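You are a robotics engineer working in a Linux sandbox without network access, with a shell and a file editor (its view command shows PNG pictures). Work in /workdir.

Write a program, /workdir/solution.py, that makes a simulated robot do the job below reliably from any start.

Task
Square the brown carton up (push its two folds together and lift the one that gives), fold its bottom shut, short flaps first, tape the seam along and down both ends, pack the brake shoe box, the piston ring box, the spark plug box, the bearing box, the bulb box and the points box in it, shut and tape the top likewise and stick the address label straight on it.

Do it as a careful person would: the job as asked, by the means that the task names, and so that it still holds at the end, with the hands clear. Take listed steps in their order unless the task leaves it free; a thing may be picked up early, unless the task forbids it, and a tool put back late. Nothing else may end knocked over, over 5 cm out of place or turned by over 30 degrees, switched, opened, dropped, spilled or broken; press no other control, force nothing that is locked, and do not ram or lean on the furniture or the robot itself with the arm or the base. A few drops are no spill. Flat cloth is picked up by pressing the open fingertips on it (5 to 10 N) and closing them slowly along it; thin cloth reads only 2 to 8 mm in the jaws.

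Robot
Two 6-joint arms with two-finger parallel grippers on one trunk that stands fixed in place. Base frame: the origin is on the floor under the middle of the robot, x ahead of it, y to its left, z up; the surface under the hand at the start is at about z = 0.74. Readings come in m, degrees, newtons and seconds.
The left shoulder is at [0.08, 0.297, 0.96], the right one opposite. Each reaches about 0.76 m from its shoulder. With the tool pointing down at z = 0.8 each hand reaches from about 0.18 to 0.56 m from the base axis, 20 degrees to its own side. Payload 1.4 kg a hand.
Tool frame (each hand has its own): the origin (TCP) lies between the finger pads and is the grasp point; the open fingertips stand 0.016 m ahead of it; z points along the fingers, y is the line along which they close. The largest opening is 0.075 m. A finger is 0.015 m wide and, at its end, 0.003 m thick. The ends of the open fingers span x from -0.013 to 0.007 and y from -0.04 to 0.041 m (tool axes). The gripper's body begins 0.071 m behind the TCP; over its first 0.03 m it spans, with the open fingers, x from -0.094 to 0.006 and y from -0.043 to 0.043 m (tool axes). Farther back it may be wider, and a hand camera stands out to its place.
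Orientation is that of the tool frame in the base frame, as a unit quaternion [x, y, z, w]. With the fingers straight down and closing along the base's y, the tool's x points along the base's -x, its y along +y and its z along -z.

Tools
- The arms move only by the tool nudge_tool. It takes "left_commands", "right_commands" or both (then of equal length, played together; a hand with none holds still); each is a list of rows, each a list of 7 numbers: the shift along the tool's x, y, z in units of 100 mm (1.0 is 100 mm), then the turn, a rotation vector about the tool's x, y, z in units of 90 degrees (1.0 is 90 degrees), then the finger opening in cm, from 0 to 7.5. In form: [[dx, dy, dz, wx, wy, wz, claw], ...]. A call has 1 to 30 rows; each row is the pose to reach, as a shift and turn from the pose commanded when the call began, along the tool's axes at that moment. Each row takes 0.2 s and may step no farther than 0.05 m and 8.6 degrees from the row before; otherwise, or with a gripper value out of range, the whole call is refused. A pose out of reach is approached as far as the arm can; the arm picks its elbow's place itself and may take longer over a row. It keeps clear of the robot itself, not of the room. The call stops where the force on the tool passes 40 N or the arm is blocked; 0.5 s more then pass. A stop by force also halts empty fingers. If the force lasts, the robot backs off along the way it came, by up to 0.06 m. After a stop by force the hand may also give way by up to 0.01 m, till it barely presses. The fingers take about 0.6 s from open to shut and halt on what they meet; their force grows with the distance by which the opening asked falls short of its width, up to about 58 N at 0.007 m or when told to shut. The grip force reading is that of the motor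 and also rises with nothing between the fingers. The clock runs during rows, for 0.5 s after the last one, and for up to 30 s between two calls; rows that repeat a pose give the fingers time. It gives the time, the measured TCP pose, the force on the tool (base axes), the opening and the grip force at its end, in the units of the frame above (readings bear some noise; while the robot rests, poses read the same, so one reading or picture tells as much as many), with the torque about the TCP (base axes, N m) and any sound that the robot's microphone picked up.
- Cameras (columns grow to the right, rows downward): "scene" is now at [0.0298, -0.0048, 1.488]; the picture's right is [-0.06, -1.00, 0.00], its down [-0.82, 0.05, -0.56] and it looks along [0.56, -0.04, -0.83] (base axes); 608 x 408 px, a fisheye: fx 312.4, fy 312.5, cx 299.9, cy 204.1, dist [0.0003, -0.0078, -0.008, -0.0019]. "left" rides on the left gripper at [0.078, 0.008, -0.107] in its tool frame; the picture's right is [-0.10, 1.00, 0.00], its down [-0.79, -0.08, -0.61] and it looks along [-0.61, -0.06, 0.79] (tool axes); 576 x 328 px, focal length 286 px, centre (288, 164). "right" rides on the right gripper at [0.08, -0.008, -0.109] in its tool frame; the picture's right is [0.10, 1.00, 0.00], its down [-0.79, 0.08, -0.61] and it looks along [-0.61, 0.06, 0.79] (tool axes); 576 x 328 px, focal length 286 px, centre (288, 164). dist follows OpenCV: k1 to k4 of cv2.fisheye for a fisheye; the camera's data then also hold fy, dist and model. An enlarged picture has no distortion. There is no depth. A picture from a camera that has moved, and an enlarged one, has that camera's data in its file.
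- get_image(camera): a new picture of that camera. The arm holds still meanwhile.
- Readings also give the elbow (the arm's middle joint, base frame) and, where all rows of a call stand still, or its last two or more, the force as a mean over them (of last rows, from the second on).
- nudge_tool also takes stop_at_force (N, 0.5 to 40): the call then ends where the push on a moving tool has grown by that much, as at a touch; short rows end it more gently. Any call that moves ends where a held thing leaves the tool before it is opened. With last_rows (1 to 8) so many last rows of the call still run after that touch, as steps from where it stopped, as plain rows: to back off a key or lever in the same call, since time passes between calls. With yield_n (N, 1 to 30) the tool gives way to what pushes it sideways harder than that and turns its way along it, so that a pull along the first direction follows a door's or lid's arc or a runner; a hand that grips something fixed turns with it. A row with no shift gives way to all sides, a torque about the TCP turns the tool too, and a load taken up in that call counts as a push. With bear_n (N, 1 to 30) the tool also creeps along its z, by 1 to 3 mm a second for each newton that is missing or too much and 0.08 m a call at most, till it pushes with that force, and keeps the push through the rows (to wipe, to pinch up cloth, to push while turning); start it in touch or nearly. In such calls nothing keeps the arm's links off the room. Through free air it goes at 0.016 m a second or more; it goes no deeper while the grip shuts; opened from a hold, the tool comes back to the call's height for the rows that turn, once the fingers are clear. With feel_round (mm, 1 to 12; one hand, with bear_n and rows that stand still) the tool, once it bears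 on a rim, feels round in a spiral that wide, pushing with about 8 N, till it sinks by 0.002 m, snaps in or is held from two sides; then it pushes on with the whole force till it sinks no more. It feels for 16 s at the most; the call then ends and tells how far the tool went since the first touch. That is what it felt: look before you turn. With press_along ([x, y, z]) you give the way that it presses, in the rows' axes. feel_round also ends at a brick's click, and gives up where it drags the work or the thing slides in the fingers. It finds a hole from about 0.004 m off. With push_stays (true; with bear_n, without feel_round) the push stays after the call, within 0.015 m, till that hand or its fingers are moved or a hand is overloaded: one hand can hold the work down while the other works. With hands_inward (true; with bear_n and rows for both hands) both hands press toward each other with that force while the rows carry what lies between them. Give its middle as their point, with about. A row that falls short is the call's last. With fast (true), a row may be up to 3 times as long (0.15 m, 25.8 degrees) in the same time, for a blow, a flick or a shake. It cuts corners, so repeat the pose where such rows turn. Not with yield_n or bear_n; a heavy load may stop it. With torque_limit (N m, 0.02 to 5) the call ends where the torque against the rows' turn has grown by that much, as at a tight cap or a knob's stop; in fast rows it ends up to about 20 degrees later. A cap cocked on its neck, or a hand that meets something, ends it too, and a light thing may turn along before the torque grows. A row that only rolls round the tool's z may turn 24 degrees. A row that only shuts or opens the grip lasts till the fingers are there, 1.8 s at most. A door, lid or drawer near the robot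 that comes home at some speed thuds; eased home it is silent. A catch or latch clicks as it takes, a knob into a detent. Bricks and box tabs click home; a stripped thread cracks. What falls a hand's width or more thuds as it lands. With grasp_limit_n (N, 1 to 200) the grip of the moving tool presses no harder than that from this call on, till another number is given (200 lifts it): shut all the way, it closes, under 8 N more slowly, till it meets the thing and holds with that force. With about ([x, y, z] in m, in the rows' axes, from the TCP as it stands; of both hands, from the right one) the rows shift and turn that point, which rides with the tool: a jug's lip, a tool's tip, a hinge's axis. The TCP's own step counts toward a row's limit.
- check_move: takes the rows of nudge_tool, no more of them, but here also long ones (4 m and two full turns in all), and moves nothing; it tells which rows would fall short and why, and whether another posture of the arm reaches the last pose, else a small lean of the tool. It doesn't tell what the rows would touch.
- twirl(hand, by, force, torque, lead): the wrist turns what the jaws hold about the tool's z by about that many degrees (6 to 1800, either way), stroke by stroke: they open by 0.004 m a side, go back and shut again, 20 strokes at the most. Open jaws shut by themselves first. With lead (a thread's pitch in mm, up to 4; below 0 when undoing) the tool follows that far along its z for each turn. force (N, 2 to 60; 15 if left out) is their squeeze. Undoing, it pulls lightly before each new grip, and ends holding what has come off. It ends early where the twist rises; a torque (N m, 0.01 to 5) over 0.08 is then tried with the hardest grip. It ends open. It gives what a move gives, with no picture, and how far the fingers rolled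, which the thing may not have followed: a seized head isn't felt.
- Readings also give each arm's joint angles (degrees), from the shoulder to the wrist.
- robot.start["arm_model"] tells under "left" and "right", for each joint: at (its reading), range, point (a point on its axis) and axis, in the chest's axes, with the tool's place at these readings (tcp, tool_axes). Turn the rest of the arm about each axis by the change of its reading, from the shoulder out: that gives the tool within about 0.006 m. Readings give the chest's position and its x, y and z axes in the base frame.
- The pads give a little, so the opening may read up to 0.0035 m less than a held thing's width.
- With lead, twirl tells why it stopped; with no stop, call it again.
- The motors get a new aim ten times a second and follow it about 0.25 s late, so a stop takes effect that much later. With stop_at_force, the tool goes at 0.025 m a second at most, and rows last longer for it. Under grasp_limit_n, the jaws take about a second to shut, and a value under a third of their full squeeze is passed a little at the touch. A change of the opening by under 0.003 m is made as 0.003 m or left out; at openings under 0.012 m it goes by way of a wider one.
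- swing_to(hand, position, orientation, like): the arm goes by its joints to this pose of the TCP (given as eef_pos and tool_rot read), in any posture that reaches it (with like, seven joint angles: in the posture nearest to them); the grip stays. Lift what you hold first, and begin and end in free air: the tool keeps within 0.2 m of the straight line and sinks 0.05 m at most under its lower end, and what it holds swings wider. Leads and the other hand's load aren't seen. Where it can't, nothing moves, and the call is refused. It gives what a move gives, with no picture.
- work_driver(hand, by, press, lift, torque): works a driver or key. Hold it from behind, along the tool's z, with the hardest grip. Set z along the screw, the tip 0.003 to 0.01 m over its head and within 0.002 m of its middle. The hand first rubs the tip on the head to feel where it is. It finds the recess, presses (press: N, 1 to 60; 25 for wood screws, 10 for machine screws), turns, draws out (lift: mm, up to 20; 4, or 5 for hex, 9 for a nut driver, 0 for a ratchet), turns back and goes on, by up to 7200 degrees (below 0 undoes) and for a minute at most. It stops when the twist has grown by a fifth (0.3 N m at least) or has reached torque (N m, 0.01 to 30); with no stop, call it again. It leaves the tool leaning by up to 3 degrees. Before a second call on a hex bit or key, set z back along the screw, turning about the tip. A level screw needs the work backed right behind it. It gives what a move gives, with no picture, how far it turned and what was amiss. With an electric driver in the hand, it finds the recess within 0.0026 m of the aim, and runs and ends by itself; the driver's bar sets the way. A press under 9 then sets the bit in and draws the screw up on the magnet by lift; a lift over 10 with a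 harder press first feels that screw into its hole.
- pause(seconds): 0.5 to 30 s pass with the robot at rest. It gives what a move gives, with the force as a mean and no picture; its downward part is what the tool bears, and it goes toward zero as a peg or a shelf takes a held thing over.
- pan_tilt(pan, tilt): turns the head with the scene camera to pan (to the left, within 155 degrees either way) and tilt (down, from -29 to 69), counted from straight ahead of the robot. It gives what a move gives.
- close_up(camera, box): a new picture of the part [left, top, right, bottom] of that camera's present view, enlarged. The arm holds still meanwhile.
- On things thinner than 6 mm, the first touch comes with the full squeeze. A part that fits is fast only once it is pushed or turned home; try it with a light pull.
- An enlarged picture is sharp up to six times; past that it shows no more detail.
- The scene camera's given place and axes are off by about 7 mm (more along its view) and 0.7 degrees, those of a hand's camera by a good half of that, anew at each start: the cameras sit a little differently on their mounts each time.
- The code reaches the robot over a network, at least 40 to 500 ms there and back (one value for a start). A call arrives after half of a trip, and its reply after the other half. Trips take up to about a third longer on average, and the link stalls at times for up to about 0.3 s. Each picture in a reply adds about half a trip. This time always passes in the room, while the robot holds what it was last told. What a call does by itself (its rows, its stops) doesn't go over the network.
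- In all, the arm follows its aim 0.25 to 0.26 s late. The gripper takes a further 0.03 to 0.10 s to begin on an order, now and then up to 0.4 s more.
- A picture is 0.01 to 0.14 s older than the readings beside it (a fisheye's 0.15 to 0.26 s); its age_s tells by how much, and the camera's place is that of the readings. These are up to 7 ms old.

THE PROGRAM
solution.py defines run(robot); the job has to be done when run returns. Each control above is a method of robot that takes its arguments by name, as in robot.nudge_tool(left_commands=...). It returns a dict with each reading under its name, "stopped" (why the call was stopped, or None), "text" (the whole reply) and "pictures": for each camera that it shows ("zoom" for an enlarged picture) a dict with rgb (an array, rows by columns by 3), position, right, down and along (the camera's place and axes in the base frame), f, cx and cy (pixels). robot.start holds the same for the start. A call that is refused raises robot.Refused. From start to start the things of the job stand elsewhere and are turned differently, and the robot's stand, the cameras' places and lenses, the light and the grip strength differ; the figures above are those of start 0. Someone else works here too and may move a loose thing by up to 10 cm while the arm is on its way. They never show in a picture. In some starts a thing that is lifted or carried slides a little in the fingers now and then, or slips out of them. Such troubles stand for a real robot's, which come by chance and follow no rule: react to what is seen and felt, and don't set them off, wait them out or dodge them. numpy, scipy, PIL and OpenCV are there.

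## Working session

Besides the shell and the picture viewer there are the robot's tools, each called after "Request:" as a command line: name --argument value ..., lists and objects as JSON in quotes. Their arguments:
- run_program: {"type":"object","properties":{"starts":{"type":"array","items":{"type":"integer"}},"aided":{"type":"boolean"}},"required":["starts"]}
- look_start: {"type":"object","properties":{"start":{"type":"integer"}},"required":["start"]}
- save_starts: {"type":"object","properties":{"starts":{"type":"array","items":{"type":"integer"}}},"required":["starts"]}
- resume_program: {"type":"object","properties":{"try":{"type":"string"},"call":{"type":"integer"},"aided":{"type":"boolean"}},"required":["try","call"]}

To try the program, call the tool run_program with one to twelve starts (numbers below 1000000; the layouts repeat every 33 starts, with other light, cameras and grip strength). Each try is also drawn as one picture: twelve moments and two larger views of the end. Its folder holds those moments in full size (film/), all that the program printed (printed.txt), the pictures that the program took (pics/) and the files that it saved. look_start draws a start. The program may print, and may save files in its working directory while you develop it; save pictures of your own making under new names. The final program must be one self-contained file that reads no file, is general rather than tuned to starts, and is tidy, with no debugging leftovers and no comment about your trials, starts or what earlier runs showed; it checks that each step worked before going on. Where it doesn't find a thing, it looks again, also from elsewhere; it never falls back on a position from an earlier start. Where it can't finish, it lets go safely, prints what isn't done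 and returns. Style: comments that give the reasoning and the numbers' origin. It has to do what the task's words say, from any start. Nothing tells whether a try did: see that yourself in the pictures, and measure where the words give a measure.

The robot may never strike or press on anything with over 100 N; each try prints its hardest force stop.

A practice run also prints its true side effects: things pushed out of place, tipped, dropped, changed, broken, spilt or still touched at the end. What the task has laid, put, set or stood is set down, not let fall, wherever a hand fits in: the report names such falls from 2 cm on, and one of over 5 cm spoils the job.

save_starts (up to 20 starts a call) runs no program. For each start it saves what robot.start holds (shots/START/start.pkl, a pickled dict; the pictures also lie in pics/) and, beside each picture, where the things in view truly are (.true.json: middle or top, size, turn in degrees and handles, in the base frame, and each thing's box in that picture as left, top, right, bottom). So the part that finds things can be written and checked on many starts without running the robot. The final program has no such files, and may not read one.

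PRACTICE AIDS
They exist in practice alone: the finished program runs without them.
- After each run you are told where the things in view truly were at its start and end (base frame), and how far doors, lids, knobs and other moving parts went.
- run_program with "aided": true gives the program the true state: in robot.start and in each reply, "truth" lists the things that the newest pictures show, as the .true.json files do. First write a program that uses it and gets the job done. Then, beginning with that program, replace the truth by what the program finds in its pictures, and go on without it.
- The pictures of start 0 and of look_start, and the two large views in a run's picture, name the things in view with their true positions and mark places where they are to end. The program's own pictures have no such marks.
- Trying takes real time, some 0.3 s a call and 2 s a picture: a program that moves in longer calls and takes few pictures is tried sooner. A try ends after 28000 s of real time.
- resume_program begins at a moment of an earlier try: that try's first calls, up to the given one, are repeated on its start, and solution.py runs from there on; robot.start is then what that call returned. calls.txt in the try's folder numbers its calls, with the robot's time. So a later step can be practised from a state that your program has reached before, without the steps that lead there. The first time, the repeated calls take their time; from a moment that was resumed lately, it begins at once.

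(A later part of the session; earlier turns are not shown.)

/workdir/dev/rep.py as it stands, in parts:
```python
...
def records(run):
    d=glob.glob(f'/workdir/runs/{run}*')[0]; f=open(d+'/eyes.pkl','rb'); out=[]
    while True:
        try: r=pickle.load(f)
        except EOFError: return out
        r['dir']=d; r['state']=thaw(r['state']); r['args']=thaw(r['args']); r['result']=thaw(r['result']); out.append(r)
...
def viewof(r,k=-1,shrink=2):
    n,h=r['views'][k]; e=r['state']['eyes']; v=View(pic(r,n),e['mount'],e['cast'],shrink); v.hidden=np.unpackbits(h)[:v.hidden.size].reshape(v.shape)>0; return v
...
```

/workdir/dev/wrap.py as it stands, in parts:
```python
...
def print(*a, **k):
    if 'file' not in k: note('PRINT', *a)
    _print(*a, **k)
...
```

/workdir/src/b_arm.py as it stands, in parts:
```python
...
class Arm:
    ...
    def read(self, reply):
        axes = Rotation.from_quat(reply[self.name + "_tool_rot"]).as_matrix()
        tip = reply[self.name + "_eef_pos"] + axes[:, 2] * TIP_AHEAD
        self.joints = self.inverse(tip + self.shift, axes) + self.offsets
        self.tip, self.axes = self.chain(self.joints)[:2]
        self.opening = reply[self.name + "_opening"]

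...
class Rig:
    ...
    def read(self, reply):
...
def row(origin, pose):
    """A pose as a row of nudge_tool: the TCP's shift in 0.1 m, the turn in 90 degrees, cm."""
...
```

```bash
cd /workdir; cat src/c_view.py src/e_eyes.py
```

```text
# --------------------------------------------------------------------------------------- pictures

# Colours are told apart by log(R/G) and log(G/B), which shade and exposure leave alone. These are
# the ranges (low, high) of the two, measured with the carton's colour balanced to CARD_COLOUR.
CARD_COLOUR, WOOD_COLOUR = vec(0.2, 0.36), vec(0.16, 0.2)
COLOURS = {
    "card": ((0.12, 0.28), (0.28, 0.46)),
    "wood": ((0.1, 0.27), (0.1, 0.28)),
    "grey": ((-0.12, 0.1), (-0.11, 0.17)),
    "blue": ((-3, -0.03), (-3, -0.14)),
    "green": ((-3, -0.14), (0.04, 3)),
    "red": ((0.36, 4), (-0.3, 0.25)),
    "orange": ((0.28, 1.2), (0.27, 4)),
    "yellow": ((-0.1, 0.28), (0.48, 4)),
}


class View:
    """An enlarged picture (a pinhole view), with the camera's mounting error taken out."""

    def __init__(self, picture, mount, cast, shrink=2):
        rgb = cv2.resize(picture["rgb"], None, fx=1 / shrink, fy=1 / shrink,
                         interpolation=cv2.INTER_AREA)
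        logs = np.log(cv2.GaussianBlur(rgb.astype(np.float32), (0, 0), 0.7) + 4)
        self.chroma = logs[..., :2] - logs[..., 1:] - cast
        self.light = logs.mean(-1)
        self.glare = rgb[..., 0] > 243  # the red is cut off there, and with it log(R/G)
        self.shape = self.light.shape
        self.focal = picture["f"] / shrink
        self.middle = vec(picture["cx"], picture["cy"]) / shrink - 0.5
        self.hidden = np.zeros(self.shape, bool)
        self.picture = picture
        self.remount(mount)

    def remount(self, mount):
        """mount: the camera's shift (3 numbers) and turn (3 more) from where it is said to be."""
        given = np.column_stack([self.picture[axis] for axis in ("right", "down", "along")])
        self.position = self.picture["position"] + given @ mount[:3]
        self.axes = given @ turned(mount[3:])

    def project(self, points):
        d = (points - self.position) @ self.axes
        return self.middle + self.focal * d[..., :2] / np.maximum(d[..., 2:], 0.05)

    def locate(self, pixels, height):
        """The points at that height which these pixels show."""
        flat = (pixels - self.middle) / self.focal
        rays = flat @ self.axes[:, :2].T + self.axes[:, 2]
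        return self.position + rays * (height - self.position[2]) / rays[..., 2:]

    def scale(self, points):
        """Pixels per metre at these points."""
        return self.focal / np.maximum((points - self.position) @ self.axes[:, 2], 0.05)

    def brush(self, point, size):
        return np.ones((round(size * self.scale(point)) | 1,) * 2, np.uint8)

    def mask(self, *colours):
        found = np.zeros(self.shape, bool)
        for colour in colours:
            low, high = np.transpose(COLOURS[colour])
            found |= ((self.chroma > low) & (self.chroma < high)).all(-1)
            if colour == "card":
                found |= self.glare & (self.chroma[..., 1] > 0.2) & (self.chroma[..., 1] < high[1])
        return found

    def likeness_to_card(self):
        """From -1 to 1. Shade can shift the table's colour halfway to the carton's, so the line
        between the two is drawn softly, and where the fewest pixels lie."""
        brown, yellowness = self.mask("wood", "card"), self.chroma[..., 1]
        levels = np.arange(0.24, 0.335, 0.01)
        counts = (abs(yellowness[brown][:, None] - levels) < 0.02).sum(0) + 1
        level = levels[np.argmin(counts * (1 + 10 * abs(levels - 0.28)))]
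        likeness = np.where(brown, np.clip((yellowness - level) / 0.05, -1, 1), -1)
        return np.where(self.glare & self.mask("card"), 1, likeness)

    def table_light(self):
        wood = self.light[self.mask("wood")]
        return np.median(wood if len(wood) else self.light)

    def draw(self, parts):
        """The silhouette of a body made of convex parts, each given by its corner points."""
        canvas = np.zeros(self.shape, np.uint8)
        for part in parts:
            hull = cv2.convexHull(np.rint(self.project(part) * 16).astype(np.int32))
            cv2.fillConvexPoly(canvas, hull, 1, shift=4)
        return canvas

    def cover(self, spheres, margin):
        """The pixels that these spheres, grown by a margin, may hide."""
        canvas = np.zeros(self.shape, np.uint8)
        radii = (spheres[:, 3] + margin) * self.scale(spheres[:, :3])
        for pixel, radius in zip(self.project(spheres[:, :3]), radii):
            cv2.circle(canvas, np.rint(pixel).astype(int).tolist(), int(radius), 1, -1)
        return canvas > 0

    def sample(self, image, points):
        """The values of a map of this view at a grid of points."""
        return cv2.remap(image.astype(np.float32), self.project(points).astype(np.float32), None,
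                         cv2.INTER_NEAREST)

    def patches(self, mask, least, most=np.inf):
        """The pixels of each patch of a mask whose area on the table is within these bounds."""
        _, labels = cv2.connectedComponents(mask.astype(np.uint8))
        patches = [np.argwhere(labels == k)[:, ::-1]
                   for k in np.flatnonzero(np.bincount(labels.ravel()) > 30) if k]
        return [patch for patch in patches
                if least < len(patch) / self.scale(self.locate(patch.mean(0), TABLE))**2 < most]

    def fit(self, weights, parts, start, scales, prior=0.0, finest=0.04):
        """Parameters for which the silhouette of parts(parameters) gathers the most weight.

        A pattern search that tries each parameter alone and in pairs, so as not to stall on a
        ridge. With prior, straying from the start costs that share of the area per scale squared.
        """
        weights = weights.astype(np.float32)
        start, scales = np.asarray(start, float), np.asarray(scales, float)
        cost = np.asarray(prior) * self.draw(parts(start)).sum()

        def score(p):
            canvas = self.draw(parts(p))
            gathered = cv2.mean(weights, canvas)[0] * cv2.countNonZero(canvas)
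            return gathered - (cost * ((p - start) / scales)**2).sum()

        single = np.eye(len(start))
        pairs = [a + sign * b for i, a in enumerate(single[:3]) for b in single[i + 1:]
                 for sign in (-1, 1)]
        best, value, size = start, score(start), 1.0
        while size > finest:
            before = value
            for direction, sign in product([*single, *pairs], (-1, 1)):
                while (tried := score(trial := best + sign * size * direction * scales)) > value:
                    best, value = trial, tried
            size *= 1 if value > before + 0.002 * abs(before) else 0.5
        return best, value


# ------------------------------------------------------------------------------------------ sight

HEAD_TILT = 55  # from here the whole table is in view
STATION = 1.1  # this job has so much of the table, from the wall; beyond lie another job's parts
BRIGHT_COLOURS = ("blue", "green", "red", "orange", "yellow")
# The last 0.04 of the shut fingers in tool axes: a wedge, measured in enlarged pictures.
FINGERS = vec(*((x, side * y, z) for z, back, y in ((0, -0.0047, 0.0013), (-0.04, -0.0363, 0.0085))
                for x in (back, 0.007) for side in (-1, 1)))


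def long_way(points):
    """The bearing, within 90 degrees of straight ahead, along which the points spread most."""
    return wrap(bearing(np.linalg.eigh(np.cov(points[:, :2].T))[1][:, 1]), 180)


class Eyes:
    """Finds things with the head camera."""

    def __init__(self, rig):
        self.rig = rig
        self.mount, self.cast = np.zeros(6), np.zeros(2)
        self.pan = self.head = self.edge = self.wall = self.card = None

    def turn(self, pan):
        if pan != self.pan:
            self.rig.read(self.rig.robot.pan_tilt(pan=pan, tilt=HEAD_TILT))
            self.pan = pan
            self.head = self.rig.robot.get_image(camera="scene")["pictures"]["scene"]

    def seek(self, what, find, *args):
        """What find(*args) finds, if need be with the head turned to either side."""
        for pan in (0, 20, -20):
            self.turn(pan)
            if found := find(*args):
                self.turn(0)
                return found
        self.turn(0)
        raise Trouble(f"{what} is not to be seen")

    def view(self, point, size, shrink=2):
        """An enlarged picture of that size around a point, knowing what the arms hide in it."""
        head = self.head
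        ray = point - head["position"]
        aside = vec(ray @ head["right"], ray @ head["down"])
        angle = np.arctan2(norm(aside), ray @ head["along"])  # a fisheye's radius grows with it
        radius = min(size / 2 * head["f"] / norm(ray), 200)
        limits = head["rgb"].shape[1::-1]
        pixel = np.clip(vec(head["cx"], head["cy"]) + head["f"] * angle * unit(aside),
                        radius, vec(*limits) - radius)
        box = np.r_[pixel - radius, pixel + radius].astype(int).tolist()
        reply = self.rig.read(self.rig.robot.close_up(camera="scene", box=box))
        view = View(reply["pictures"]["zoom"], self.mount, self.cast, shrink)
        for arm in self.rig.arms:
            body = view.cover(arm.spheres(arm.joints, arm.opening), 0.025)
            view.hidden |= body & ~view.mask("card", "wood", *BRIGHT_COLOURS)
        return view

    def balance(self):
        """Find the camera's colour cast: at first as that which gives most pixels the colours of
        the table and the carton, and then more exactly from the carton alone."""
        view = self.view(vec(0.45, 0, TABLE), 0.8)
        table = view.chroma[view.draw(lying((0.46, 0.08), 0, vec(0.16, 0.4, 0)).parts()) > 0][::10]
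        casts = grid(*[np.arange(-0.15, 0.155, 0.01)] * 2).T
        wood, card = ((cdist(casts + colour, table) < 0.04).sum(1)
                      for colour in (WOOD_COLOUR, CARD_COLOUR))
        cast = casts[np.argmax(wood * card)]
        for _ in range(4):
            self.cast = self.cast + cast
            view.chroma -= cast
            patches = view.patches(view.mask("card") & (view.light > view.table_light()), 0.002)
            if not patches:
                return False
            columns, rows = max(patches, key=len).T
            cast = np.median(view.chroma[rows, columns], 0) - CARD_COLOUR
        return True

    def room(self):
        """Find the table's near edge, its right end (a wall) and the standing instruction card."""
        view = self.view(vec(0.45, -0.15, TABLE), 1.0, shrink=1)
        xs, ys = np.arange(0.12, 0.9, 0.002), np.arange(-0.7, 0.4, 0.004)
        points = grid(xs, ys, [TABLE]).T.reshape(len(xs), len(ys), 3)
        light, wood, grey = (view.sample(image, points) for image in
                             (view.light, view.mask("wood"), view.mask("grey")))
        # The floor is wooden too, but the table's edge shows as a step in brightness all along.
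        counted = (wood[4:] > 0) & (abs(ys) < 0.4)
        step = np.ma.median(np.ma.array(light[4:] - light[:-4], mask=~counted), 1).filled(0)
        step[(xs[4:] > 0.42) | (counted.sum(1) < 50)] = 0
        self.edge = edge = xs[np.flatnonzero(step > 0.6 * step.max()).max()]
        front = (xs > edge + 0.01) & (xs < edge + 0.09)
        self.wall = ys[np.flatnonzero(wood[front].mean(0) > 0.6).min()]
        # The card is the only grey thing on the table that is over 0.2 wide.
        grey[xs < edge + 0.3] = grey[xs > edge + 0.58] = grey[:, ys < self.wall + 0.2] = 0
        wide = cv2.morphologyEx(grey, cv2.MORPH_CLOSE, np.ones((5, 9)))
        wide = cv2.morphologyEx(wide, cv2.MORPH_OPEN, np.ones((3, 51)), borderValue=0)
        rows, columns = np.nonzero(wide)
        if not len(rows):
            return False
        foot = columns[rows < rows.min() + 12]
        ends = ys[foot.min()], ys[foot.max()]
        self.card = lying((xs[rows.min()] + 0.1, np.mean(ends)), 0, vec(0.1, np.ptp(ends) / 2, 0.17))
        return True

    def exposure(self, arm, q):
        """How far the line of sight to the fingertips passes from the rest of the arm."""
        tip, body = arm.chain(q)[0][..., None, :], arm.spheres(q, 0)[..., FINGER_SPHERES:, :]
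        sight = unit(self.head["position"] - tip)
        return (norm(np.cross(body[..., :3] - tip, sight)) - body[..., 3]).min(-1)

    def fingertip(self, arm):
        """The shut fingertips against the table or the carton: a view and their pixel, or None."""
        if self.exposure(arm, arm.joints) < 0.03:  # the body's corner would be taken for them
            return None
        view = self.view(arm.tip, 0.13, shrink=1)
        grey = np.clip((0.2 - view.chroma.sum(-1)) / 0.1, -1, 1)  # wood has 0.35, the fingers 0
        wedge = FINGERS @ arm.axes.T

        def tip(p):
            return arm.tip + view.axes[:, :2] @ p

        def around(p):
            return grey * view.cover(np.r_[tip(p), 0][None], 0.022)

        # Uncalibrated, camera and arm together may be 3 cm off, so a coarse search comes first.
        shift = max(grid(*[np.linspace(-0.03, 0.03, 13)] * 2).T,
                    key=lambda p: (around(p) * (view.draw([tip(p) + wedge]) - 0.5)).sum())
        for _ in range(2):
            weights = around(shift)
            shift, score = view.fit(weights, lambda p: [tip(p) + wedge], shift, (0.002, 0.002))
        seen = weights.clip(0).sum()
        return (view, view.project(tip(shift))) if score > 0.9 * seen > 0 else None

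    def carton(self, guesses, others=()):
        """The carton, as whichever of the guesses explains the picture best once fitted to it."""
        for size in (0.56, 0.9):
            view = self.view(guesses[0].blocks()[0].centre + 0.02 * Z, size)
            view.hidden |= (view.draw(others) > 0) | view.mask(*BRIGHT_COLOURS)  # tape, boxes
            if guesses[0].taped:  # it may bear the label
                view.hidden |= view.mask("grey") & (view.draw(guesses[0].parts()) > 0)
            likeness = view.likeness_to_card()
            card = (likeness > 0) & ~view.hidden
            # What the card encloses is its dark inside, the boxes in it or the label.
            view.hidden |= (view.glare | binary_fill_holes(binary_closing(card, iterations=2))) & ~card
            weights = np.where(view.hidden, 0, likeness)
            patches = view.patches(card, 0.0035)
            if not patches:
                continue

            def fitted(guess, rank):
                prior = np.r_[0, 0, 0, 2e-4, [3e-4] * 4][:len(guess.scales)]
                p, score = view.fit(weights, lambda p: guess.having(p).parts(), guess.numbers(),
                                    guess.scales, prior)
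                shape = view.draw(guess.having(p).parts())
                area = sum(weights[rows, columns].sum() for columns, rows in map(np.transpose, patches)
                           if len(rows) > 0.2 * shape.sum() or shape[rows, columns].mean() > 0.3)
                quality = score / max(area, (weights * shape).clip(0).sum(), 1)
                return quality - 0.008 * rank, guess.having(p)  # a near tie goes to the likelier

            found = [fitted(guess, rank) for rank, guess in enumerate(guesses)]
            # If it has moved, or may have been turned over, start also from where the colour is.
            if max(f[0] for f in found) < 0.95 or type(guesses[0]) is not type(guesses[-1]):
                for (rank, guess), turn in product(enumerate(guesses), (0, -30, 30)):
                    pixels = np.argwhere(view.draw(guess.parts()))[:, ::-1].mean(0)
                    now, before = view.locate(vec(np.vstack(patches).mean(0), pixels), TABLE + 0.08)
                    found.append(fitted(replace(guess, centre=guess.centre + now - before,
                                                yaw=guess.yaw + turn), rank))
            quality, best = max(found, key=lambda f: f[0])
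            if quality > 0.9:
                return best
        return None

    def short_flaps_down(self, carton):
        """For the left flap and the right. The outline doesn't tell, as the camera sees them nearly
        edge on. Shut, they are brighter than the gap between them, by 0.5 or more in the logarithm."""
        view = self.view(carton.at(0, 0, 0), 0.4)
        square = grid(np.linspace(0, 0.06, 8), np.linspace(-0.015, 0.015, 8), [0]).T @ carton.axes.T
        points = vec(*(carton.at(0, along, -CARD) + square for along in (0, 0.07, -0.07)))
        light = np.median(view.sample(view.light, points), 1)
        return (light[1:] > light[0] + 0.2) & (view.sample(view.mask("card"), points[1:]).mean(1) > 0.6)

    def fit_box(self, view, name, guess, in_sight=0.15):
        """A box fitted near a guess, and how well it stands out from the table around it; that
        counts only if such a share of it is in sight."""
        colour = BOXES[name][0]
        foreign = view.mask("wood", "card", *(c for c in BRIGHT_COLOURS if c != colour))
        if colour in ("orange", "yellow"):  # glare on their tops gives them the carton's colour
            foreign &= ~(view.mask("card") & (view.light > view.table_light() + 0.1))
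        foreign = cv2.morphologyEx(foreign.astype(np.uint8), cv2.MORPH_OPEN,
                                   view.brush(guess.centre, 0.004))  # print is not table
        weights = (1.0 - 2 * foreign) * ~view.hidden
        p, _ = view.fit(weights, lambda p: [lying(p, p[2], guess.half).corners()],
                        np.r_[guess.centre[:2], yaw_of(guess)], (0.006, 0.006, 10), prior=1e-4)
        box = lying(p, p[2], guess.half)
        outline = view.draw([box.corners()]) > 0
        around = view.draw([replace(box, half=box.half + 0.006).corners()]) > 0
        inside, around = outline & ~view.hidden, around & ~outline & ~view.hidden
        if (inside.sum() <= in_sight * outline.sum() or not around.any()
                or view.mask(colour)[inside].mean() < 0.12):
            return 0, box
        return weights[inside].mean() - weights[around].clip(0).mean(), box

    def box_in(self, view, name):
        """The best of the patches that have a box's colour, fitted."""
        colour, size = BOXES[name]
        found = [(0, None)]
        for patch in view.patches(view.mask(colour) & ~view.hidden, 0.0003, most=0.012):
            points = view.locate(patch, TABLE + 0.7 * size[2])
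            middle = points.mean(0)
            if (-0.01 < middle[0] - self.edge < 0.55 and middle[1] < self.wall + STATION
                    and self.card.gap(np.r_[middle, 0]) > 0):
                guesses = [lying(middle, long_way(points) + turn, size / 2) for turn in (0, 45, 90)]
                found += [self.fit_box(view, name, guess, in_sight=0.55) for guess in guesses]
        return max(found, key=lambda f: f[0])

    def beside(self, others, point, size):
        """A view in which the carton and the white parts of other things count as hidden."""
        view = self.view(point, size)
        for thing in (self.card, *others):
            colour = "card" if isinstance(thing, (Tube, Carton)) else "grey"
            view.hidden |= view.mask(colour) & (cv2.dilate(view.draw(thing.parts()), None) > 0)
        return view

    def box(self, name, guess, others):
        """A box on the table near where it was, or None."""
        quality, box = self.fit_box(self.beside(others, guess.centre, 0.22), name, guess)
        if quality < 0.75:
            quality, box = self.box_in(self.beside(others, guess.centre, 0.42), name)
            if quality > 0.6:
                quality, box = self.fit_box(self.beside(others, box.centre, 0.22), name, box)
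        return box if quality > 0.6 else None

    def boxes(self, names, others):
        """Those of the named boxes that lie anywhere on the table."""
        views = [self.beside(others, vec(0.5, y, TABLE), 0.6) for y in (0.38, 0.05)]
        found = {}
        for name in names:
            quality, box = max((self.box_in(view, name) for view in views), key=lambda f: f[0])
            if quality > 0.55 and (box := self.box(name, box, others)):
                found[name] = box
        return found

    def gun(self, near):
        """The gun lying on the table. Its roll is the widest patch of red and orange."""
        view = self.view(near, 0.56)
        colour = view.mask("red", "orange")
        depth = cv2.distanceTransform(cv2.dilate(colour.astype(np.uint8), np.ones((3, 3))),
                                      cv2.DIST_L2, 3)
        roll = view.locate(vec(*np.unravel_index(depth.argmax(), depth.shape)[::-1]), Gun.HEIGHT)
        weights = np.where(view.hidden, 0, 2.0 * colour - 1)

        def posed(p):
            return Gun(vec(p[0], p[1], Gun.HEIGHT) - rot(Z, p[2]) @ Gun.ROLL, rot(Z, p[2]))

        yaw = max(range(-180, 180, 5),
                  key=lambda a: (weights * view.draw(posed((*roll[:2], a)).parts())).sum())
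        p, score = view.fit(weights, lambda p: posed(p).parts(), (*roll[:2], yaw), (0.005, 0.005, 3))
        area = view.draw(posed(p).parts())
        return posed(p) if score > max(0.8 * area[~view.hidden].sum(), 0.25 * area.sum()) else None

    def held_gun(self, arm, held):
        """The gun in the hand, in tool axes: it may have slid or swivelled between the pads.
        What counts is the roller, so only the tape that runs to it is fitted."""
        def posed(p):
            axes = held.axes @ rot(Y, p[1])
            return Gun(held.at(Gun.GRIP + p[0] * X) - axes @ Gun.GRIP, axes)

        def band(p):
            return [arm.tip + posed(p).band() @ arm.axes.T]

        view, p = self.view(arm.contact(), 0.24), np.zeros(2)
        for radius in (0.07, 0.045):
            near = view.cover(np.r_[arm.tip + arm.axes @ posed(p).at(Gun.ROLLER), 0][None], radius)
            p, score = view.fit((2.0 * view.mask("orange") - 1) * near, band, p, (0.005, 2), 2e-3)
        return posed(p) if score > 0.6 * view.draw(band(p))[near].sum() else None

    def clutter(self, known):
        """Blocks round whatever else lies on the left part of the table."""
        view = self.view(vec(0.45, 0.45, TABLE), 0.8)
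        own = cv2.dilate(view.draw([part for thing in known for part in thing.parts()]),
                         view.brush(vec(0.45, 0.45, TABLE), 0.025))
        xs, ys = np.arange(self.edge + 0.02, self.edge + 0.45, 0.004), np.arange(0.3, 0.75, 0.004)
        points = grid(xs, ys, [TABLE]).T.reshape(len(xs), len(ys), 3)
        other = view.sample(~(view.mask("wood") | view.hidden | (own > 0)), points).astype(np.uint8)
        other = cv2.dilate(cv2.erode(other, np.ones((2, 2))), np.ones((5, 5)))
        count, labels = cv2.connectedComponents(other)
        ends = [(points[labels == k].min(0), points[labels == k].max(0)) for k in range(1, count)
                if (labels == k).sum() > 60]
        return [lying((low + high) / 2, 0, (high - low) / 2 + 0.025 * Z) for low, high in ends]

    def label(self, near, height, size=0.3):
        """The label lying level at a height: a patch of its size, brighter than the carton."""
        view = self.view(vec(near[0], near[1], height), size)
        paper = view.mask("grey") & (view.draw(self.card.parts()) == 0)
        found = [(0, None)]

        def posed(p):
            return Block(vec(p[0], p[1], height), rot(Z, p[2]), LABEL_HALF)

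        for level in (0.5, 0.7, 0.9):  # log brightness above the table; the paper has 0.9 to 1.2
            white = paper & (view.light > view.table_light() + level)
            white = cv2.morphologyEx(white.astype(np.uint8), cv2.MORPH_CLOSE,
                                     view.brush(near, 0.008)) > 0  # wider than the print
            for patch in view.patches(white, 0.004, most=0.014):
                points = view.locate(patch, height)
                x, y, _ = points.mean(0)
                if y < self.wall + 0.04 or not 0 < x - self.edge < 0.55:  # the walls are pale too
                    continue
                p, score = view.fit(2.0 * white - 1, lambda p: [posed(p).corners()],
                                    (x, y, long_way(points)), (0.003, 0.003, 3))
                found.append((score / max(len(patch), view.draw([posed(p).corners()]).sum()),
                              posed(p)))
        quality, label = max(found, key=lambda f: f[0])
        return label if quality > 0.75 else None
```

```bash
cd /workdir; cat src/d_things.py src/f_bench.py src/k_run.py; cat dev/rep.py
```

```text
# ----------------------------------------------------------------------------------------- things

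# The carton, measured between its fold lines: half its length, half its width, its walls' height
# and its flaps' length. Its own x runs across it and its y along the seam.
LONG, SHORT, WALL, FLAP = 0.1115, 0.0765, 0.101, 0.075
CARD = 0.004  # thickness: by so much the short flaps are hinged below the long ones
FOLD = 2 * SHORT - CARD  # from crease to crease of a short wall
SIDES = np.array([X, Y, -X, -Y])  # far, left, near, right while the carton's yaw is 0
FAR_SIDE, LEFT_SIDE, NEAR_SIDE, RIGHT_SIDE = range(4)

BOXES = {  # colour; length, width and height
    "brake shoe box": ("blue", vec(0.11, 0.052, 0.036)),
    "bulb box": ("grey", vec(0.07, 0.04, 0.038)),
    "spark plug box": ("yellow", vec(0.09, 0.026, 0.026)),
    "points box": ("orange", vec(0.055, 0.038, 0.024)),
    "bearing box": ("green", vec(0.054, 0.054, 0.022)),
    "piston ring box": ("red", vec(0.056, 0.056, 0.018)),
}
GUN, LABEL = "tape gun", "label"
LABEL_HALF, LABEL_HEIGHT = vec(0.057, 0.038, 0), 0.815  # its x points from the free end inwards


@dataclass
class Tube:
    """The carton lying on a long wall. At a rise of 0 degrees it is flat, at 90 it is square."""

    centre: np.ndarray  # of the wall that it lies on, at z = 0
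    yaw: float
    rise: float
    taped: bool = False  # its far end is shut
    scales = (0.006, 0.006, 4, 8)

    @property
    def axes(self):
        return rot(Z, self.yaw)

    def at(self, across, along, z):
        return self.centre + self.axes @ vec(across, along, z)

    def numbers(self):
        return np.r_[self.centre[:2], self.yaw, self.rise]

    def having(self, p):
        return replace(self, centre=vec(p[0], p[1], 0), yaw=p[2], rise=np.clip(p[3], 0, 150))

    def parts(self):
        layers = ((0, TABLE), (-FOLD * cos(self.rise), TABLE + 2 * CARD + FOLD * sin(self.rise)))
        ends = (-WALL / 2 - FLAP, WALL / 2 + (CARD if self.taped else FLAP))
        return [self.centre + vec(*((x, y + shift, z) for x in ends for y in (-LONG, LONG)
                                    for shift, z in layers)) @ self.axes.T]

    def blocks(self):
        local = self.parts()[0] @ self.axes
        return [Block(self.axes @ local.mean(0), self.axes, np.ptp(local, axis=0) / 2)]


@dataclass
class Carton:
    """The carton standing: inverted, on the edges of its top flaps, or upright on its bottom."""

    centre: np.ndarray  # at z = 0
    yaw: float
    inverted: bool
    flaps: np.ndarray = field(default_factory=lambda: np.zeros(4))  # by side: 0 open, 90 shut
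    skew: float = 0.0  # degrees out of square
    taped: bool = False  # its upper end is shut for good
    scales = (0.006, 0.006, 4, 3, 20, 20, 20, 20)

    @property
    def axes(self):
        return rot(Z, self.yaw)

    @property
    def top(self):
        """The height of the long flaps' hinges."""
        return TABLE + WALL + (FLAP + 0.001 if self.inverted else 0.002)

    def at(self, across, along, above):
        return self.centre + self.axes @ vec(across, along, self.top + above)

    def numbers(self):
        return np.r_[self.centre[:2], self.yaw, self.skew, self.flaps]

    def having(self, p):
        return replace(self, centre=vec(p[0], p[1], 0), yaw=p[2], skew=p[3],
                       flaps=self.flaps if self.taped else np.clip(p[4:], -60, 90))

    def flap(self, side, angle):
        """The middle of a flap's hinge, and as axes its outer normal, hinge and way to its edge."""
        out = self.axes @ SIDES[side]
        along = np.cross(Z, out)
        hinge = self.at(*SIDES[side, :2] * (SHORT, LONG), -CARD * (side % 2))
        return hinge, rot(along, -angle) @ np.column_stack([out, along, Z])

    def blocks(self):
        height = (self.top - TABLE) / 2
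        blocks = [Block(self.at(0, 0, -height), self.axes, vec(SHORT, LONG, height))]
        for side, angle in enumerate(self.flaps):
            hinge, axes = self.flap(side, angle)
            half = vec(CARD / 4, (SHORT if side % 2 else LONG) - 0.002, FLAP / 2)
            blocks.append(Block(hinge + axes[:, 2] * FLAP / 2, axes, half))
        return blocks

    def parts(self):
        shear = np.outer(self.axes[:, 0], self.axes[:, 1]) * sin(self.skew)
        corners = [block.corners() for block in self.blocks()]
        return [points + (points - self.centre) @ shear for points in corners]


@dataclass
class Gun:
    """The tape gun. Its x runs from the handle to the roller and its z along the roll's axle."""

    origin: np.ndarray
    axes: np.ndarray
    HEIGHT = TABLE + 0.029  # of the origin while it lies on its side
    WEIGHT, CENTRE = 4.3, vec(0.04, 0, 0)  # from the joint torques while it is held
    ROLL, ROLL_RADIUS = vec(0.036, 0.01, 0), 0.055
    ROLLER, ROLLER_RADIUS = vec(0.1415, -0.05, 0), 0.012
    HANDLE = 0.025  # its width
    GRIP = vec(-0.05, -0.016, 0)  # on the handle, as near the roll as the fingers can go
    SPHERES = vec(*[(x, -0.016, 0, 0.016) for x in np.linspace(-0.14, -0.04, 6)],
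                  *[(*(vec(0.036, 0.01, 0) + 0.029 * heading(a)), 0.028) for a in range(0, 360, 45)],
                  *[(0.1415, -0.05, z, 0.012) for z in (-0.016, 0, 0.016)],
                  *[(0.11, -0.025, z, 0.017) for z in (-0.011, 0.011)])

    @property
    def centre(self):
        return self.at(self.CENTRE)

    def at(self, point):
        return self.origin + self.axes @ point

    def blocks(self):
        return [Block(self.at(centre), self.axes, vec(*half)) for centre, half in (
            ((-0.0875, -0.016, 0), (0.066, 0.0125, 0.012)), (self.ROLL, (0.05, 0.05, 0.027)),
            ((0.12, -0.035, 0), (0.033, 0.028, 0.027)))]

    def parts(self):
        """What shows red or orange: the handle and the roll."""
        rim = self.ROLL + self.ROLL_RADIUS * rot(Z, np.arange(0, 360, 15))[:, :, 0]
        roll = np.vstack([rim + 0.025 * Z, rim - 0.025 * Z])
        return [self.blocks()[0].corners(), self.origin + roll @ self.axes.T]

    def band(self):
        """The tape, 0.048 wide, on its way from the roll round the roller."""
        rim = self.ROLLER + self.ROLLER_RADIUS * rot(Z, np.arange(0, 360, 45))[:, :, 0]
        edge = np.vstack([rim, self.ROLL + self.ROLL_RADIUS * X])
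        return self.origin + np.vstack([edge + 0.024 * Z, edge - 0.024 * Z]) @ self.axes.T

    def points(self):
        return placed(self.SPHERES, self.origin, self.axes)


def lying(point, yaw, half):
    """A block that lies on the table."""
    return Block(vec(point[0], point[1], TABLE + half[2]), rot(Z, yaw), half)


def yaw_of(thing):
    return bearing(thing.axes[:, 0])


def shifted(before, now, distance=0.012, angle=6, period=180):
    """Whether a thing has left its place by more than two sightings of it differ."""
    return (norm((now.centre - before.centre)[:2]) > distance
            or abs(wrap(yaw_of(now) - yaw_of(before), period)) > angle)


def wall_at(y):
    return Block(vec(0.5, y - 0.2, 1), np.eye(3), vec(1, 0.2, 1))


def feeder_of(label):
    """The feeder under the label: 0.12 square, with the label's near end overhanging by 0.024."""
    return lying(label.centre + 0.026 * label.axes[:, 0], yaw_of(label), vec(0.059, 0.06, 0.0375))


# ------------------------------------------------------------------------------------------ bench

# High and to the sides, where the arms hide nothing on the table.
REST = {"left": vec(-15, 0, 80, 45, 90, 0), "right": vec(0, 0, 80, 45, 90, 0)}
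# Whatever lies about on the table unnoticed stays below this layer.
CLUTTER = Block(vec(0.6, 0, TABLE), np.eye(3), vec(0.42, 1, 0.035))


class Bench:
    """The robot at the table, and what it knows of the things on it."""

    def __init__(self, robot):
        self.rig = Rig(robot)
        self.left, self.right = self.arms = self.rig.arms
        self.eyes = Eyes(self.rig)
        self.fixtures = [wall_at(-0.385)]  # until the wall is seen: just beyond the right shoulder
        self.items = {}  # the gun and the boxes by name, while they lie on the table
        self.carton = self.label = self.feeder = None
        self.spot = self.gun_home = None

    def loose(self, *without):
        return [thing for thing in (self.carton, self.feeder, *self.items.values())
                if thing and not any(thing is other for other in without)]

    def things(self, *without):
        return self.fixtures + [block for thing in self.loose(*without) for block in thing.blocks()]

    def boxes(self):
        return [name for name in BOXES if name in self.items]

    def go(self, goals):
        self.rig.travel(goals, self.things() + [CLUTTER])

    def rest(self, *arms):
        self.go({arm: Goal(*arm.chain(REST[arm.name])[:2]) for arm in arms or self.arms})

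    def ease(self, arm, tips, axes, things, opening):
        """How easy poses are to take: 1 with 8 degrees left in each joint and 6 mm of room."""
        q = arm.inverse(tips, axes)
        ease = slack(q) / 8
        if (ok := ease > 0).any():
            ease[ok] = np.minimum(ease[ok], self.rig.clearance(arm, q[ok], things, opening) / 0.006)
        return ease

    def ease_from_above(self, arm, tips, axes, things, opening):
        return np.minimum(*(self.ease(arm, tips + up * Z, axes, things, opening) for up in (0, 0.06)))

    def glance_at_carton(self, *guesses):
        others = [part for thing in self.items.values() for part in thing.parts()]
        return self.eyes.carton(guesses or [self.carton], others)

    def see_carton(self, *guesses):
        self.carton = self.eyes.seek("the carton", self.glance_at_carton, *guesses)
        return self.carton

    def glance(self, name):
        """The gun or a box near where it was, or None."""
        thing = self.items.get(name)
        if name == GUN:
            return self.eyes.gun(thing.origin)
        return thing and self.eyes.box(name, thing, self.loose(thing))

    def see(self, name):
        def find():
            others = self.loose(self.items.get(name))
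            return self.glance(name) or name != GUN and self.eyes.boxes([name], others).get(name)

        self.items[name] = self.eyes.seek("the " + name, find)
        return self.items[name]

    def approach(self, goals):
        """Bring the hands next to the carton, and make sure that it is still there."""
        before = self.carton
        self.go(goals)
        self.rig.settle(*goals)
        seen = self.glance_at_carton()
        if not seen or shifted(before, seen):  # or else the hands hide it
            self.rest(*goals)
            if shifted(before, self.see_carton()):
                raise Trouble("the carton has moved")
            self.carton = before
            self.go(goals)
            self.rig.settle(*goals)

    def descend(self, arm, name, goal):
        """Bring a hand down to the gun or a box, having made sure that it is still there."""
        rig, before = self.rig, self.items[name]
        period = 360 if name == GUN else 90
        self.go({arm: goal.moved(0.07 * Z)})
        seen = self.glance(name)
        if not seen or shifted(before, seen, 0.009, 10, period):  # or else the hand hides it
            self.rest(arm)
            if shifted(before, self.see(name), 0.004, 5, period):
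                raise Trouble(f"the {name} has moved")
            self.go({arm: goal.moved(0.07 * Z)})
        # If the hand does not get down, a finger stands on the thing; so it tries to either side.
        for aside in (0, 0.007, -0.007, 0.013, -0.013):
            there = goal.moved(aside * goal.axes[:, 1])
            rig.move({arm: there.moved(0.04 * Z)}, step=0.015)
            rig.settle(arm)
            for _ in range(3):
                rig.move({arm: there}, step=0.008, hold=1)
                if arm.correct() < 0.002:
                    break
            if arm.tip[2] < there.tip[2] + 0.006:
                return
            arm.trim = np.zeros(3)
            rig.move({arm: there.moved(0.04 * Z)}, step=0.015)
        raise Trouble(f"the hand does not get down to the {name}")

    def lift(self, arm, load, force):
        """Shut the jaws on a thing and lift it."""
        jaws = arm.aim.jaws
        self.rig.grip([arm], force)
        arm.load = load
        if not arm.holds():
            self.let_go(arm, jaws)
            raise Trouble(f"the {load.name} is not in the hand")
        del self.items[load.name]
        self.rig.move({arm: arm.aim.moved(0.075 * Z)}, step=0.012)
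        self.check_hold(arm)

    def lost(self, arm):
        """Whether the gun or box has left the hand. The search for it starts where it lay."""
        if arm.load and arm.load.source and not arm.holds():
            self.items[arm.load.name], arm.load = arm.load.source, None
            return True
        return False

    def check_hold(self, arm):
        name = arm.load.name
        if self.lost(arm):
            raise Trouble(f"the {name} has slipped out of the hand")

    def let_go(self, arm, opening):
        self.rig.release([arm], opening)
        arm.load = None

    def put_down(self, arm, place):
        rig, load, goal = self.rig, arm.load, arm.holding(place)
        self.go({arm: goal.moved(0.07 * Z)})
        self.check_hold(arm)
        rig.move({arm: goal.moved(0.025 * Z)}, step=0.015)
        rig.settle(arm)
        rig.move({arm: goal.moved(0.002 * Z)}, step=0.006, hold=1)
        arm.load = replace(load, weight=0)  # the hand sinks until the table bears the thing
        rig.move({arm: goal.moved(-0.002 * Z)}, hold=1)
        self.let_go(arm, min(WIDE, load.width + 0.026))
        self.items[load.name] = place
        rig.move({arm: arm.aim.moved(0.08 * Z)})

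    def back_off(self):
        """Stop pushing, draw the hands away, put back what they hold, and go to rest."""
        rig = self.rig
        for arm in self.arms:
            arm.trim = np.zeros(3)
        with suppress(Trouble):
            rig.move({arm: Goal(arm.tip, arm.axes) for arm in self.arms}, hold=2)
        for arm in self.arms:
            self.lost(arm)
            if not arm.load and arm.opening > arm.aim.jaws + 0.002:  # it has hold of the carton
                self.let_go(arm, arm.opening + 0.025)
        for arm, _ in product(self.arms, range(6)):
            if rig.clearance(arm, arm.joints, self.things()) < 0.015:
                with suppress(Trouble):
                    rig.move({arm: arm.aim.moved(0.02 * (Z - arm.axes[:, 2]))}, step=0.01)
        for arm in self.arms:
            if not arm.load:
                with suppress(Trouble):  # it may get through once the other one is out of its way
                    self.rest(arm)
        for arm in self.arms:
            if arm.load and arm.load.source:
                self.put_down(arm, arm.load.source)
        self.rest()
        if rig.adrift:
            for arm in self.arms:
                rig.anchor(arm)
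        rig.adrift = False

    def attempt(self, action, *args, tries=4):
        """Do action(bench, *args); after trouble, back off and begin it anew."""
        troubled = False
        for left in reversed(range(tries)):
            try:
                if troubled:
                    self.back_off()
                return action(self, *args)
            except (Trouble, self.rig.robot.Refused) as trouble:
                if not left:
                    raise Trouble(trouble) from trouble
                print(f"{trouble}; trying again")
                troubled = True


def survey(bench):
    """Find everything. Where to look first follows from the table's near edge and its right end."""
    eyes = bench.eyes
    eyes.seek("the carton", eyes.balance)
    eyes.seek("the instruction card", eyes.room)
    corner = vec(eyes.edge, eyes.wall, 0)
    bench.see_carton(bench.carton or Tube(corner + vec(0.15, 0.58, 0), 0, 0))
    bench.label = eyes.seek("the label", eyes.label, corner + vec(0.33, 0.1, 0), LABEL_HEIGHT, 0.5)
    bench.feeder = feeder_of(bench.label)
    bench.items = eyes.boxes(BOXES, [bench.carton])
    bench.items[GUN] = eyes.seek("the tape gun", eyes.gun, corner + vec(0.22, 0.22, Gun.HEIGHT))
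    for name in BOXES.keys() - bench.items.keys():
        bench.see(name)
    bench.fixtures = [wall_at(eyes.wall), eyes.card, *eyes.clutter(bench.loose())]
    # Both arms work best at x = 0.41 straight ahead; the carton has to stay on the table as it
    # is turned there, and clear of the gun.
    bench.spot = vec(max(0.41, eyes.edge + 0.105), max(0.03, beside_gun(bench) + 0.16), 0)


def beside_gun(bench):
    return max(block.corners()[:, 1].max() for block in bench.items[GUN].blocks())


def touch_table(bench, arm, axes):
    """Set the shut fingertips on a free part of the table; False if there is none in reach."""
    tips = grid(np.arange(max(bench.eyes.edge + 0.03, 0.3), 0.66, 0.02),
                np.arange(-0.42, 0.43, 0.02), [TABLE + 0.04]).T
    # Judged 4 cm higher, things and all, so that the table itself does not count. Until now the
    # hand's place is in doubt by 1.5 cm.
    things = [Block(thing.centre + 0.04 * Z, thing.axes, thing.half + 0.008) for thing in bench.things()]
    ease = np.minimum(bench.ease(arm, tips, axes, things, 0) / 4,
                      slack(arm.inverse(tips - 0.06 * Z, axes)) / 15)
    best = np.argmax(np.minimum(ease, 1) - 0.5 * norm(tips[:, :2] - (0.42, 0.1 * arm.side)))
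    if ease[best] < 0.7:
        return False
    bench.go({arm: Goal(tips[best] + 0.02 * Z, axes, 0)})
    # The last 26 mm are left to a push, of 5 to 10 N. Aimed straight down instead, fingertips that
    # stick to the table would wedge with up to 40 N.
    low = Goal(tips[best] - 0.032 * Z, axes, 0)
    give = arm.command(low).tip[2] - arm.command(replace(low, push=-Z)).tip[2]
    bench.rig.move({arm: low.moved(0.012 * Z)}, step=0.012)
    bench.rig.move({arm: [replace(low, push=-force * Z) for force in
                          np.linspace(0, 0.026 / max(give, 0.0025), 6)]}, step=0.005, hold=2)
    return True


def hold_out(bench, arm, near):
    """Hold the shut fingers nearly upright near a place, in plain sight against the bare table or
    the carton; False if that can't be done."""
    camera = bench.eyes.head["position"]
    x, y, tilt, roll = grid(*[np.arange(-0.09, 0.1, 0.03)] * 2, (0, 12, 24), range(-90, 91, 20))
    tips = near + np.c_[x, y, 0 * x]
    axes = tilted(-110 * arm.side, tilt, roll - 110 * arm.side)
    behind = np.c_[lerp(camera, tips, (camera[2] - TABLE) / (camera[2] - near[2])), 0 * x + 0.05]
    bare = np.min([thing.gap(behind) for thing in bench.things(bench.carton)], 0) > 0
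    good = (bare & (behind[:, 0] > bench.eyes.edge + 0.05)
            & (bench.eyes.exposure(arm, arm.inverse(tips, axes)) > 0.04)
            & (bench.ease(arm, tips, axes, bench.things(), 0) > 2.5))
    if good.any():
        best = np.argmax(good - np.hypot(x, y) - 0.003 * tilt - 0.0002 * abs(roll))
        bench.go({arm: Goal(tips[best], axes[best], 0)})
    return good.any()


def calibrate(bench):
    """Bring the head camera and both arms into agreement with each other and with the table.

    Each hand shows its fingertips to the camera in several postures, and touches the table in
    some. Least squares then gives the camera's mounting error and each arm's joint offsets.
    """
    rig, eyes = bench.rig, bench.eyes
    sights, touches = [], []

    def show(arm):
        if seen := eyes.fingertip(arm):
            sights.append((arm, arm.joints, *seen))

    for arm in bench.arms:
        side = arm.side
        for towards, tilt, roll in ((-20, 10, 0), (-90, 48, -60), (-10, 36, 0)):
            if touch_table(bench, arm, tilted(towards * side, tilt, roll * side)):
                touches.append((arm, arm.joints))
                show(arm)
                rig.move({arm: arm.aim.moved(0.08 * Z)})
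        for aside in (0.3, 0.06):
            if hold_out(bench, arm, vec(0.39, aside * side, 0.86)):
                show(arm)
        for along, height, tilt, roll in ((0.1, 0.84, 50, -130), (-0.04, 0.86, 55, -40),
                                          (0.06, 0.98, 55, -100)):
            # On the line from the camera to the carton, the fingers stand out against it.
            behind = bench.carton.at(-0.03, along * side - 0.075, TABLE)
            tip = lerp(behind, eyes.head["position"],
                       (height - TABLE) / (eyes.head["position"][2] - TABLE))
            bench.go({arm: Goal(tip, tilted(-80 * side, tilt, roll * side), 0)})
            show(arm)
        bench.rest(arm)

    def misfit(x):
        """In standard deviations: 1 mm for a measurement, and for the unknowns what the robot's
        description leads one to expect. Only the first wrist joint is off by whole degrees."""
        eyes.mount = x[:6] * vec(0.005, 0.005, 0.007, 0.45, 0.45, 0.45)
        for arm, p in zip(bench.arms, x[6:].reshape(2, 8)):
            arm.calibrate(np.r_[p[:5] * vec(0.4, 0.4, 0.4, 3, 1), 0], p[5:] * 0.002)
        errors = []
        for arm, q, view, pixel in sights:
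            view.remount(eyes.mount)
            tip = arm.chain(q)[0]
            errors += list((view.project(tip) - pixel) / view.scale(tip))
        for arm, q in touches:
            tip, axes, _, _ = arm.chain(q)
            errors.append(tip[2] + (FINGERS @ axes[2]).min() - TABLE)
        return np.r_[np.array(errors) / 0.001, x]

    if min(sum(sight[0] is arm for sight in sights) for arm in bench.arms) < 3:
        raise Trouble("the fingertips were not seen often enough")
    misfit(least_squares(misfit, np.zeros(22), loss="soft_l1", f_scale=2).x)


def get_ready(bench):
    bench.rest()
    survey(bench)
    calibrate(bench)
    survey(bench)


# -------------------------------------------------------------------------------------------- job

STEPS = (
    ("looking over the table", get_ready),
    ("making room", make_room),
    ("squaring the carton", square),
    ("standing it on its top", stand_on_top),
    ("folding the short bottom flaps", fold_short_flaps),
    ("folding the long bottom flaps", fold_long_flaps),
    ("taping the bottom", tape),
    ("laying the carton down", lay_down),
    ("standing it upright", stand_upright),
    ("packing the boxes", pack),
    ("folding the short top flaps", fold_short_flaps),
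    ("folding the long top flaps", fold_long_flaps),
    ("taping the top", tape),
    ("sticking on the label", stick_label),
    ("putting the tape gun back", return_gun),
)


def run(robot):
    bench = Bench(robot)
    for number, (_, step) in enumerate(STEPS):
        try:
            bench.attempt(step)
        except Trouble as trouble:
            print(f"Stopped: {trouble}. Not done:", ", ".join(what for what, _ in STEPS[number:]))
            with suppress(Trouble, robot.Refused):
                bench.back_off()
            return
    print("Done.")
"""replay of recorded vision calls"""
exec(open('/workdir/dev/base.py').read())
def thaw(o):
    if isinstance(o, tuple) and o[0] == '@': return globals()[o[1]](**thaw(o[2]))
    if isinstance(o, dict): return {k: thaw(v) for k, v in o.items()}
    if isinstance(o, list): return [thaw(v) for v in o]
    return o
def records(run):
    d=glob.glob(f'/workdir/runs/{run}*')[0]; f=open(d+'/eyes.pkl','rb'); out=[]
    while True:
        try: r=pickle.load(f)
        except EOFError: return out
        r['dir']=d; r['state']=thaw(r['state']); r['args']=thaw(r['args']); r['result']=thaw(r['result']); out.append(r)
@lru_cache
def sums(d): return {int(cv2.imread(f).sum()):f for f in glob.glob(d+'/pics/*zoom*.png')}
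def pic(r,n): return loadpic(sums(r['dir'])[n] if n>1e5 else sorted(glob.glob(r['dir']+'/pics/*zoom*.png'))[-1])
def viewof(r,k=-1,shrink=2):
    n,h=r['views'][k]; e=r['state']['eyes']; v=View(pic(r,n),e['mount'],e['cast'],shrink); v.hidden=np.unpackbits(h)[:v.hidden.size].reshape(v.shape)>0; return v
def bench_of(r):
    class Rb:
        class Refused(Exception): pass
        start=dict(text='',**{h+k:v for h,y in(('left',.25),('right',-.25)) for k,v in (('_eef_pos',vec(.3,y,.95)),('_tool_rot',[0,1,0,0]),('_opening',.075))})
    b=Bench(Rb); st=r['state']
    for k,o in dict(bench=b,eyes=b.eyes,left=b.left,right=b.right).items(): vars(o).update(st[k])
    return b
```

```bash
cd /workdir/dev; cat > s_.py <<'E'
exec(open('rep.py').read())
import os
out=[]
for d in sorted(os.listdir('/workdir/runs')):
    if not os.path.exists(f'/workdir/runs/{d}/eyes.pkl'): continue
    try: rs=records(d)
    except Exception as e: continue
    for r in rs:
        if r['name']=='carton':
            g=r['args'][0]
            if len({type(x) for x in g})>1:
                print(d,r['n'],[(type(x).__name__,getattr(x,'inverted',None),x.taped) for x in g],type(r['result']).__name__)
E
timeout 300 python s_.py 2>&1 | tail -50 | cut -c1-150
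```

```text
099_start47 660 [('Tube', None, True), ('Carton', True, True)] Tube
099_start47 675 [('Carton', False, False), ('Tube', None, True)] Carton
099_start50 220 [('Carton', True, False), ('Tube', None, False)] Carton
106_start34 206 [('Carton', True, False), ('Tube', None, False)] Carton
106_start34 443 [('Tube', None, True), ('Carton', True, True)] Tube
106_start34 457 [('Carton', False, False), ('Tube', None, True)] Carton
106_start36 216 [('Carton', True, False), ('Tube', None, False)] Carton
106_start37 202 [('Carton', True, False), ('Tube', None, False)] Carton
106_start39 163 [('Carton', True, False), ('Tube', None, False)] Carton
106_start39 358 [('Tube', None, True), ('Carton', True, True)] Tube
106_start39 373 [('Carton', False, False), ('Tube', None, True)] Carton
106_start47 239 [('Carton', True, False), ('Tube', None, False)] Carton
106_start47 480 [('Tube', None, True), ('Carton', True, True)] Tube
106_start47 494 [('Carton', False, False), ('Tube', None, True)] Carton
112_start33 311 [('Carton', True, False), ('Tube', None, False)] Carton
112_start33 515 [('Tube', None, True), ('Carton', True, True)] Tube
112_start33 530 [('Carton', False, False), ('Tube', None, True)] Carton
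112_start36 211 [('Carton', True, False), ('Tube', None, False)] Carton
112_start36 418 [('Tube', None, True), ('Carton', True, True)] Tube
112_start36 432 [('Carton', False, False), ('Tube', None, True)] Carton
112_start37 333 [('Carton', True, False), ('Tube', None, False)] Carton
112_start42 271 [('Carton', True, False), ('Tube', None, False)] Carton
112_start47 330 [('Carton', True, False), ('Tube', None, False)] Carton
112_start47 550 [('Tube', None, True), ('Carton', True, True)] Tube
112_start47 566 [('Carton', False, False), ('Tube', None, True)] Carton
112_start52 198 [('Carton', True, False), ('Tube', None, False)] Carton
112_start52 625 [('Tube', None, True), ('Carton', True, True)] Tube
112_start52 638 [('Carton', False, False), ('Tube', None, True)] Carton
117_start33 212 [('Carton', True, False), ('Tube', None, False)] Carton
117_start33 408 [('Tube', None, True), ('Carton', True, True)] Tube
117_start33 425 [('Carton', False, False), ('Tube', None, True)] Carton
117_start37 303 [('Carton', True, False), ('Tube', None, False)] Carton
117_start37 603 [('Tube', None, True), ('Carton', True, True)] Tube
117_start37 618 [('Carton', False, False), ('Tube', None, True)] Carton
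117_start41 207 [('Carton', True, False), ('Tube', None, False)] Carton
117_start41 425 [('Tube', None, True), ('Carton', True, True)] Tube
117_start41 440 [('Carton', False, False), ('Tube', None, True)] Carton
117_start42 293 [('Carton', True, False), ('Tube', None, False)] Carton
117_start42 499 [('Tube', None, True), ('Carton', True, True)] Tube
117_start42 513 [('Carton', False, False), ('Tube', None, True)] Carton
117_start44 223 [('Carton', True, False), ('Tube', None, False)] Carton
117_start44 441 [('Tube', None, True), ('Carton', True, True)] Tube
117_start44 456 [('Carton', False, False), ('Tube', None, True)] Carton
117_start47 220 [('Carton', True, False), ('Tube', None, False)] Carton
117_start48 211 [('Carton', True, False), ('Tube', None, False)] Carton
117_start48 432 [('Tube', None, True), ('Carton', True, True)] Tube
117_start48 447 [('Carton', False, False), ('Tube', None, True)] Carton
117_start52 178 [('Carton', True, False), ('Tube', None, False)] Carton
117_start52 398 [('Tube', None, True), ('Carton', True, True)] Tube
117_start52 412 [('Carton', False, False), ('Tube', None, True)] Carton
```

```bash
cd /workdir/dev; cat > s_.py <<'E'
exec(open('rep.py').read())
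ims=[]
for d,ns in (('117_start52',(178,398,412)),('117_start48',(211,432,447)),('117_start41',(207,425,440))):
    rs=records(d); row=[]
    for n in ns:
        r=[r for r in rs if r['n']==n and r['name']=='carton'][0]
        v=viewof(r,0); im=cv2.resize(v.picture['rgb'],(330,330),interpolation=cv2.INTER_AREA); row.append(im)
    # the one before lay_down
    r=[r for r in rs if r['n']<ns[1]-8 and r['name']=='carton'][-2]
    row.append(cv2.resize(viewof(r,0).picture['rgb'],(330,330),interpolation=cv2.INTER_AREA))
    ims.append(np.hstack(row))
cv2.imwrite('/workdir/v/m.png',np.vstack(ims)[...,::-1])
E
timeout 300 python s_.py 2>&1 | tail
```

```text
(no output)
```

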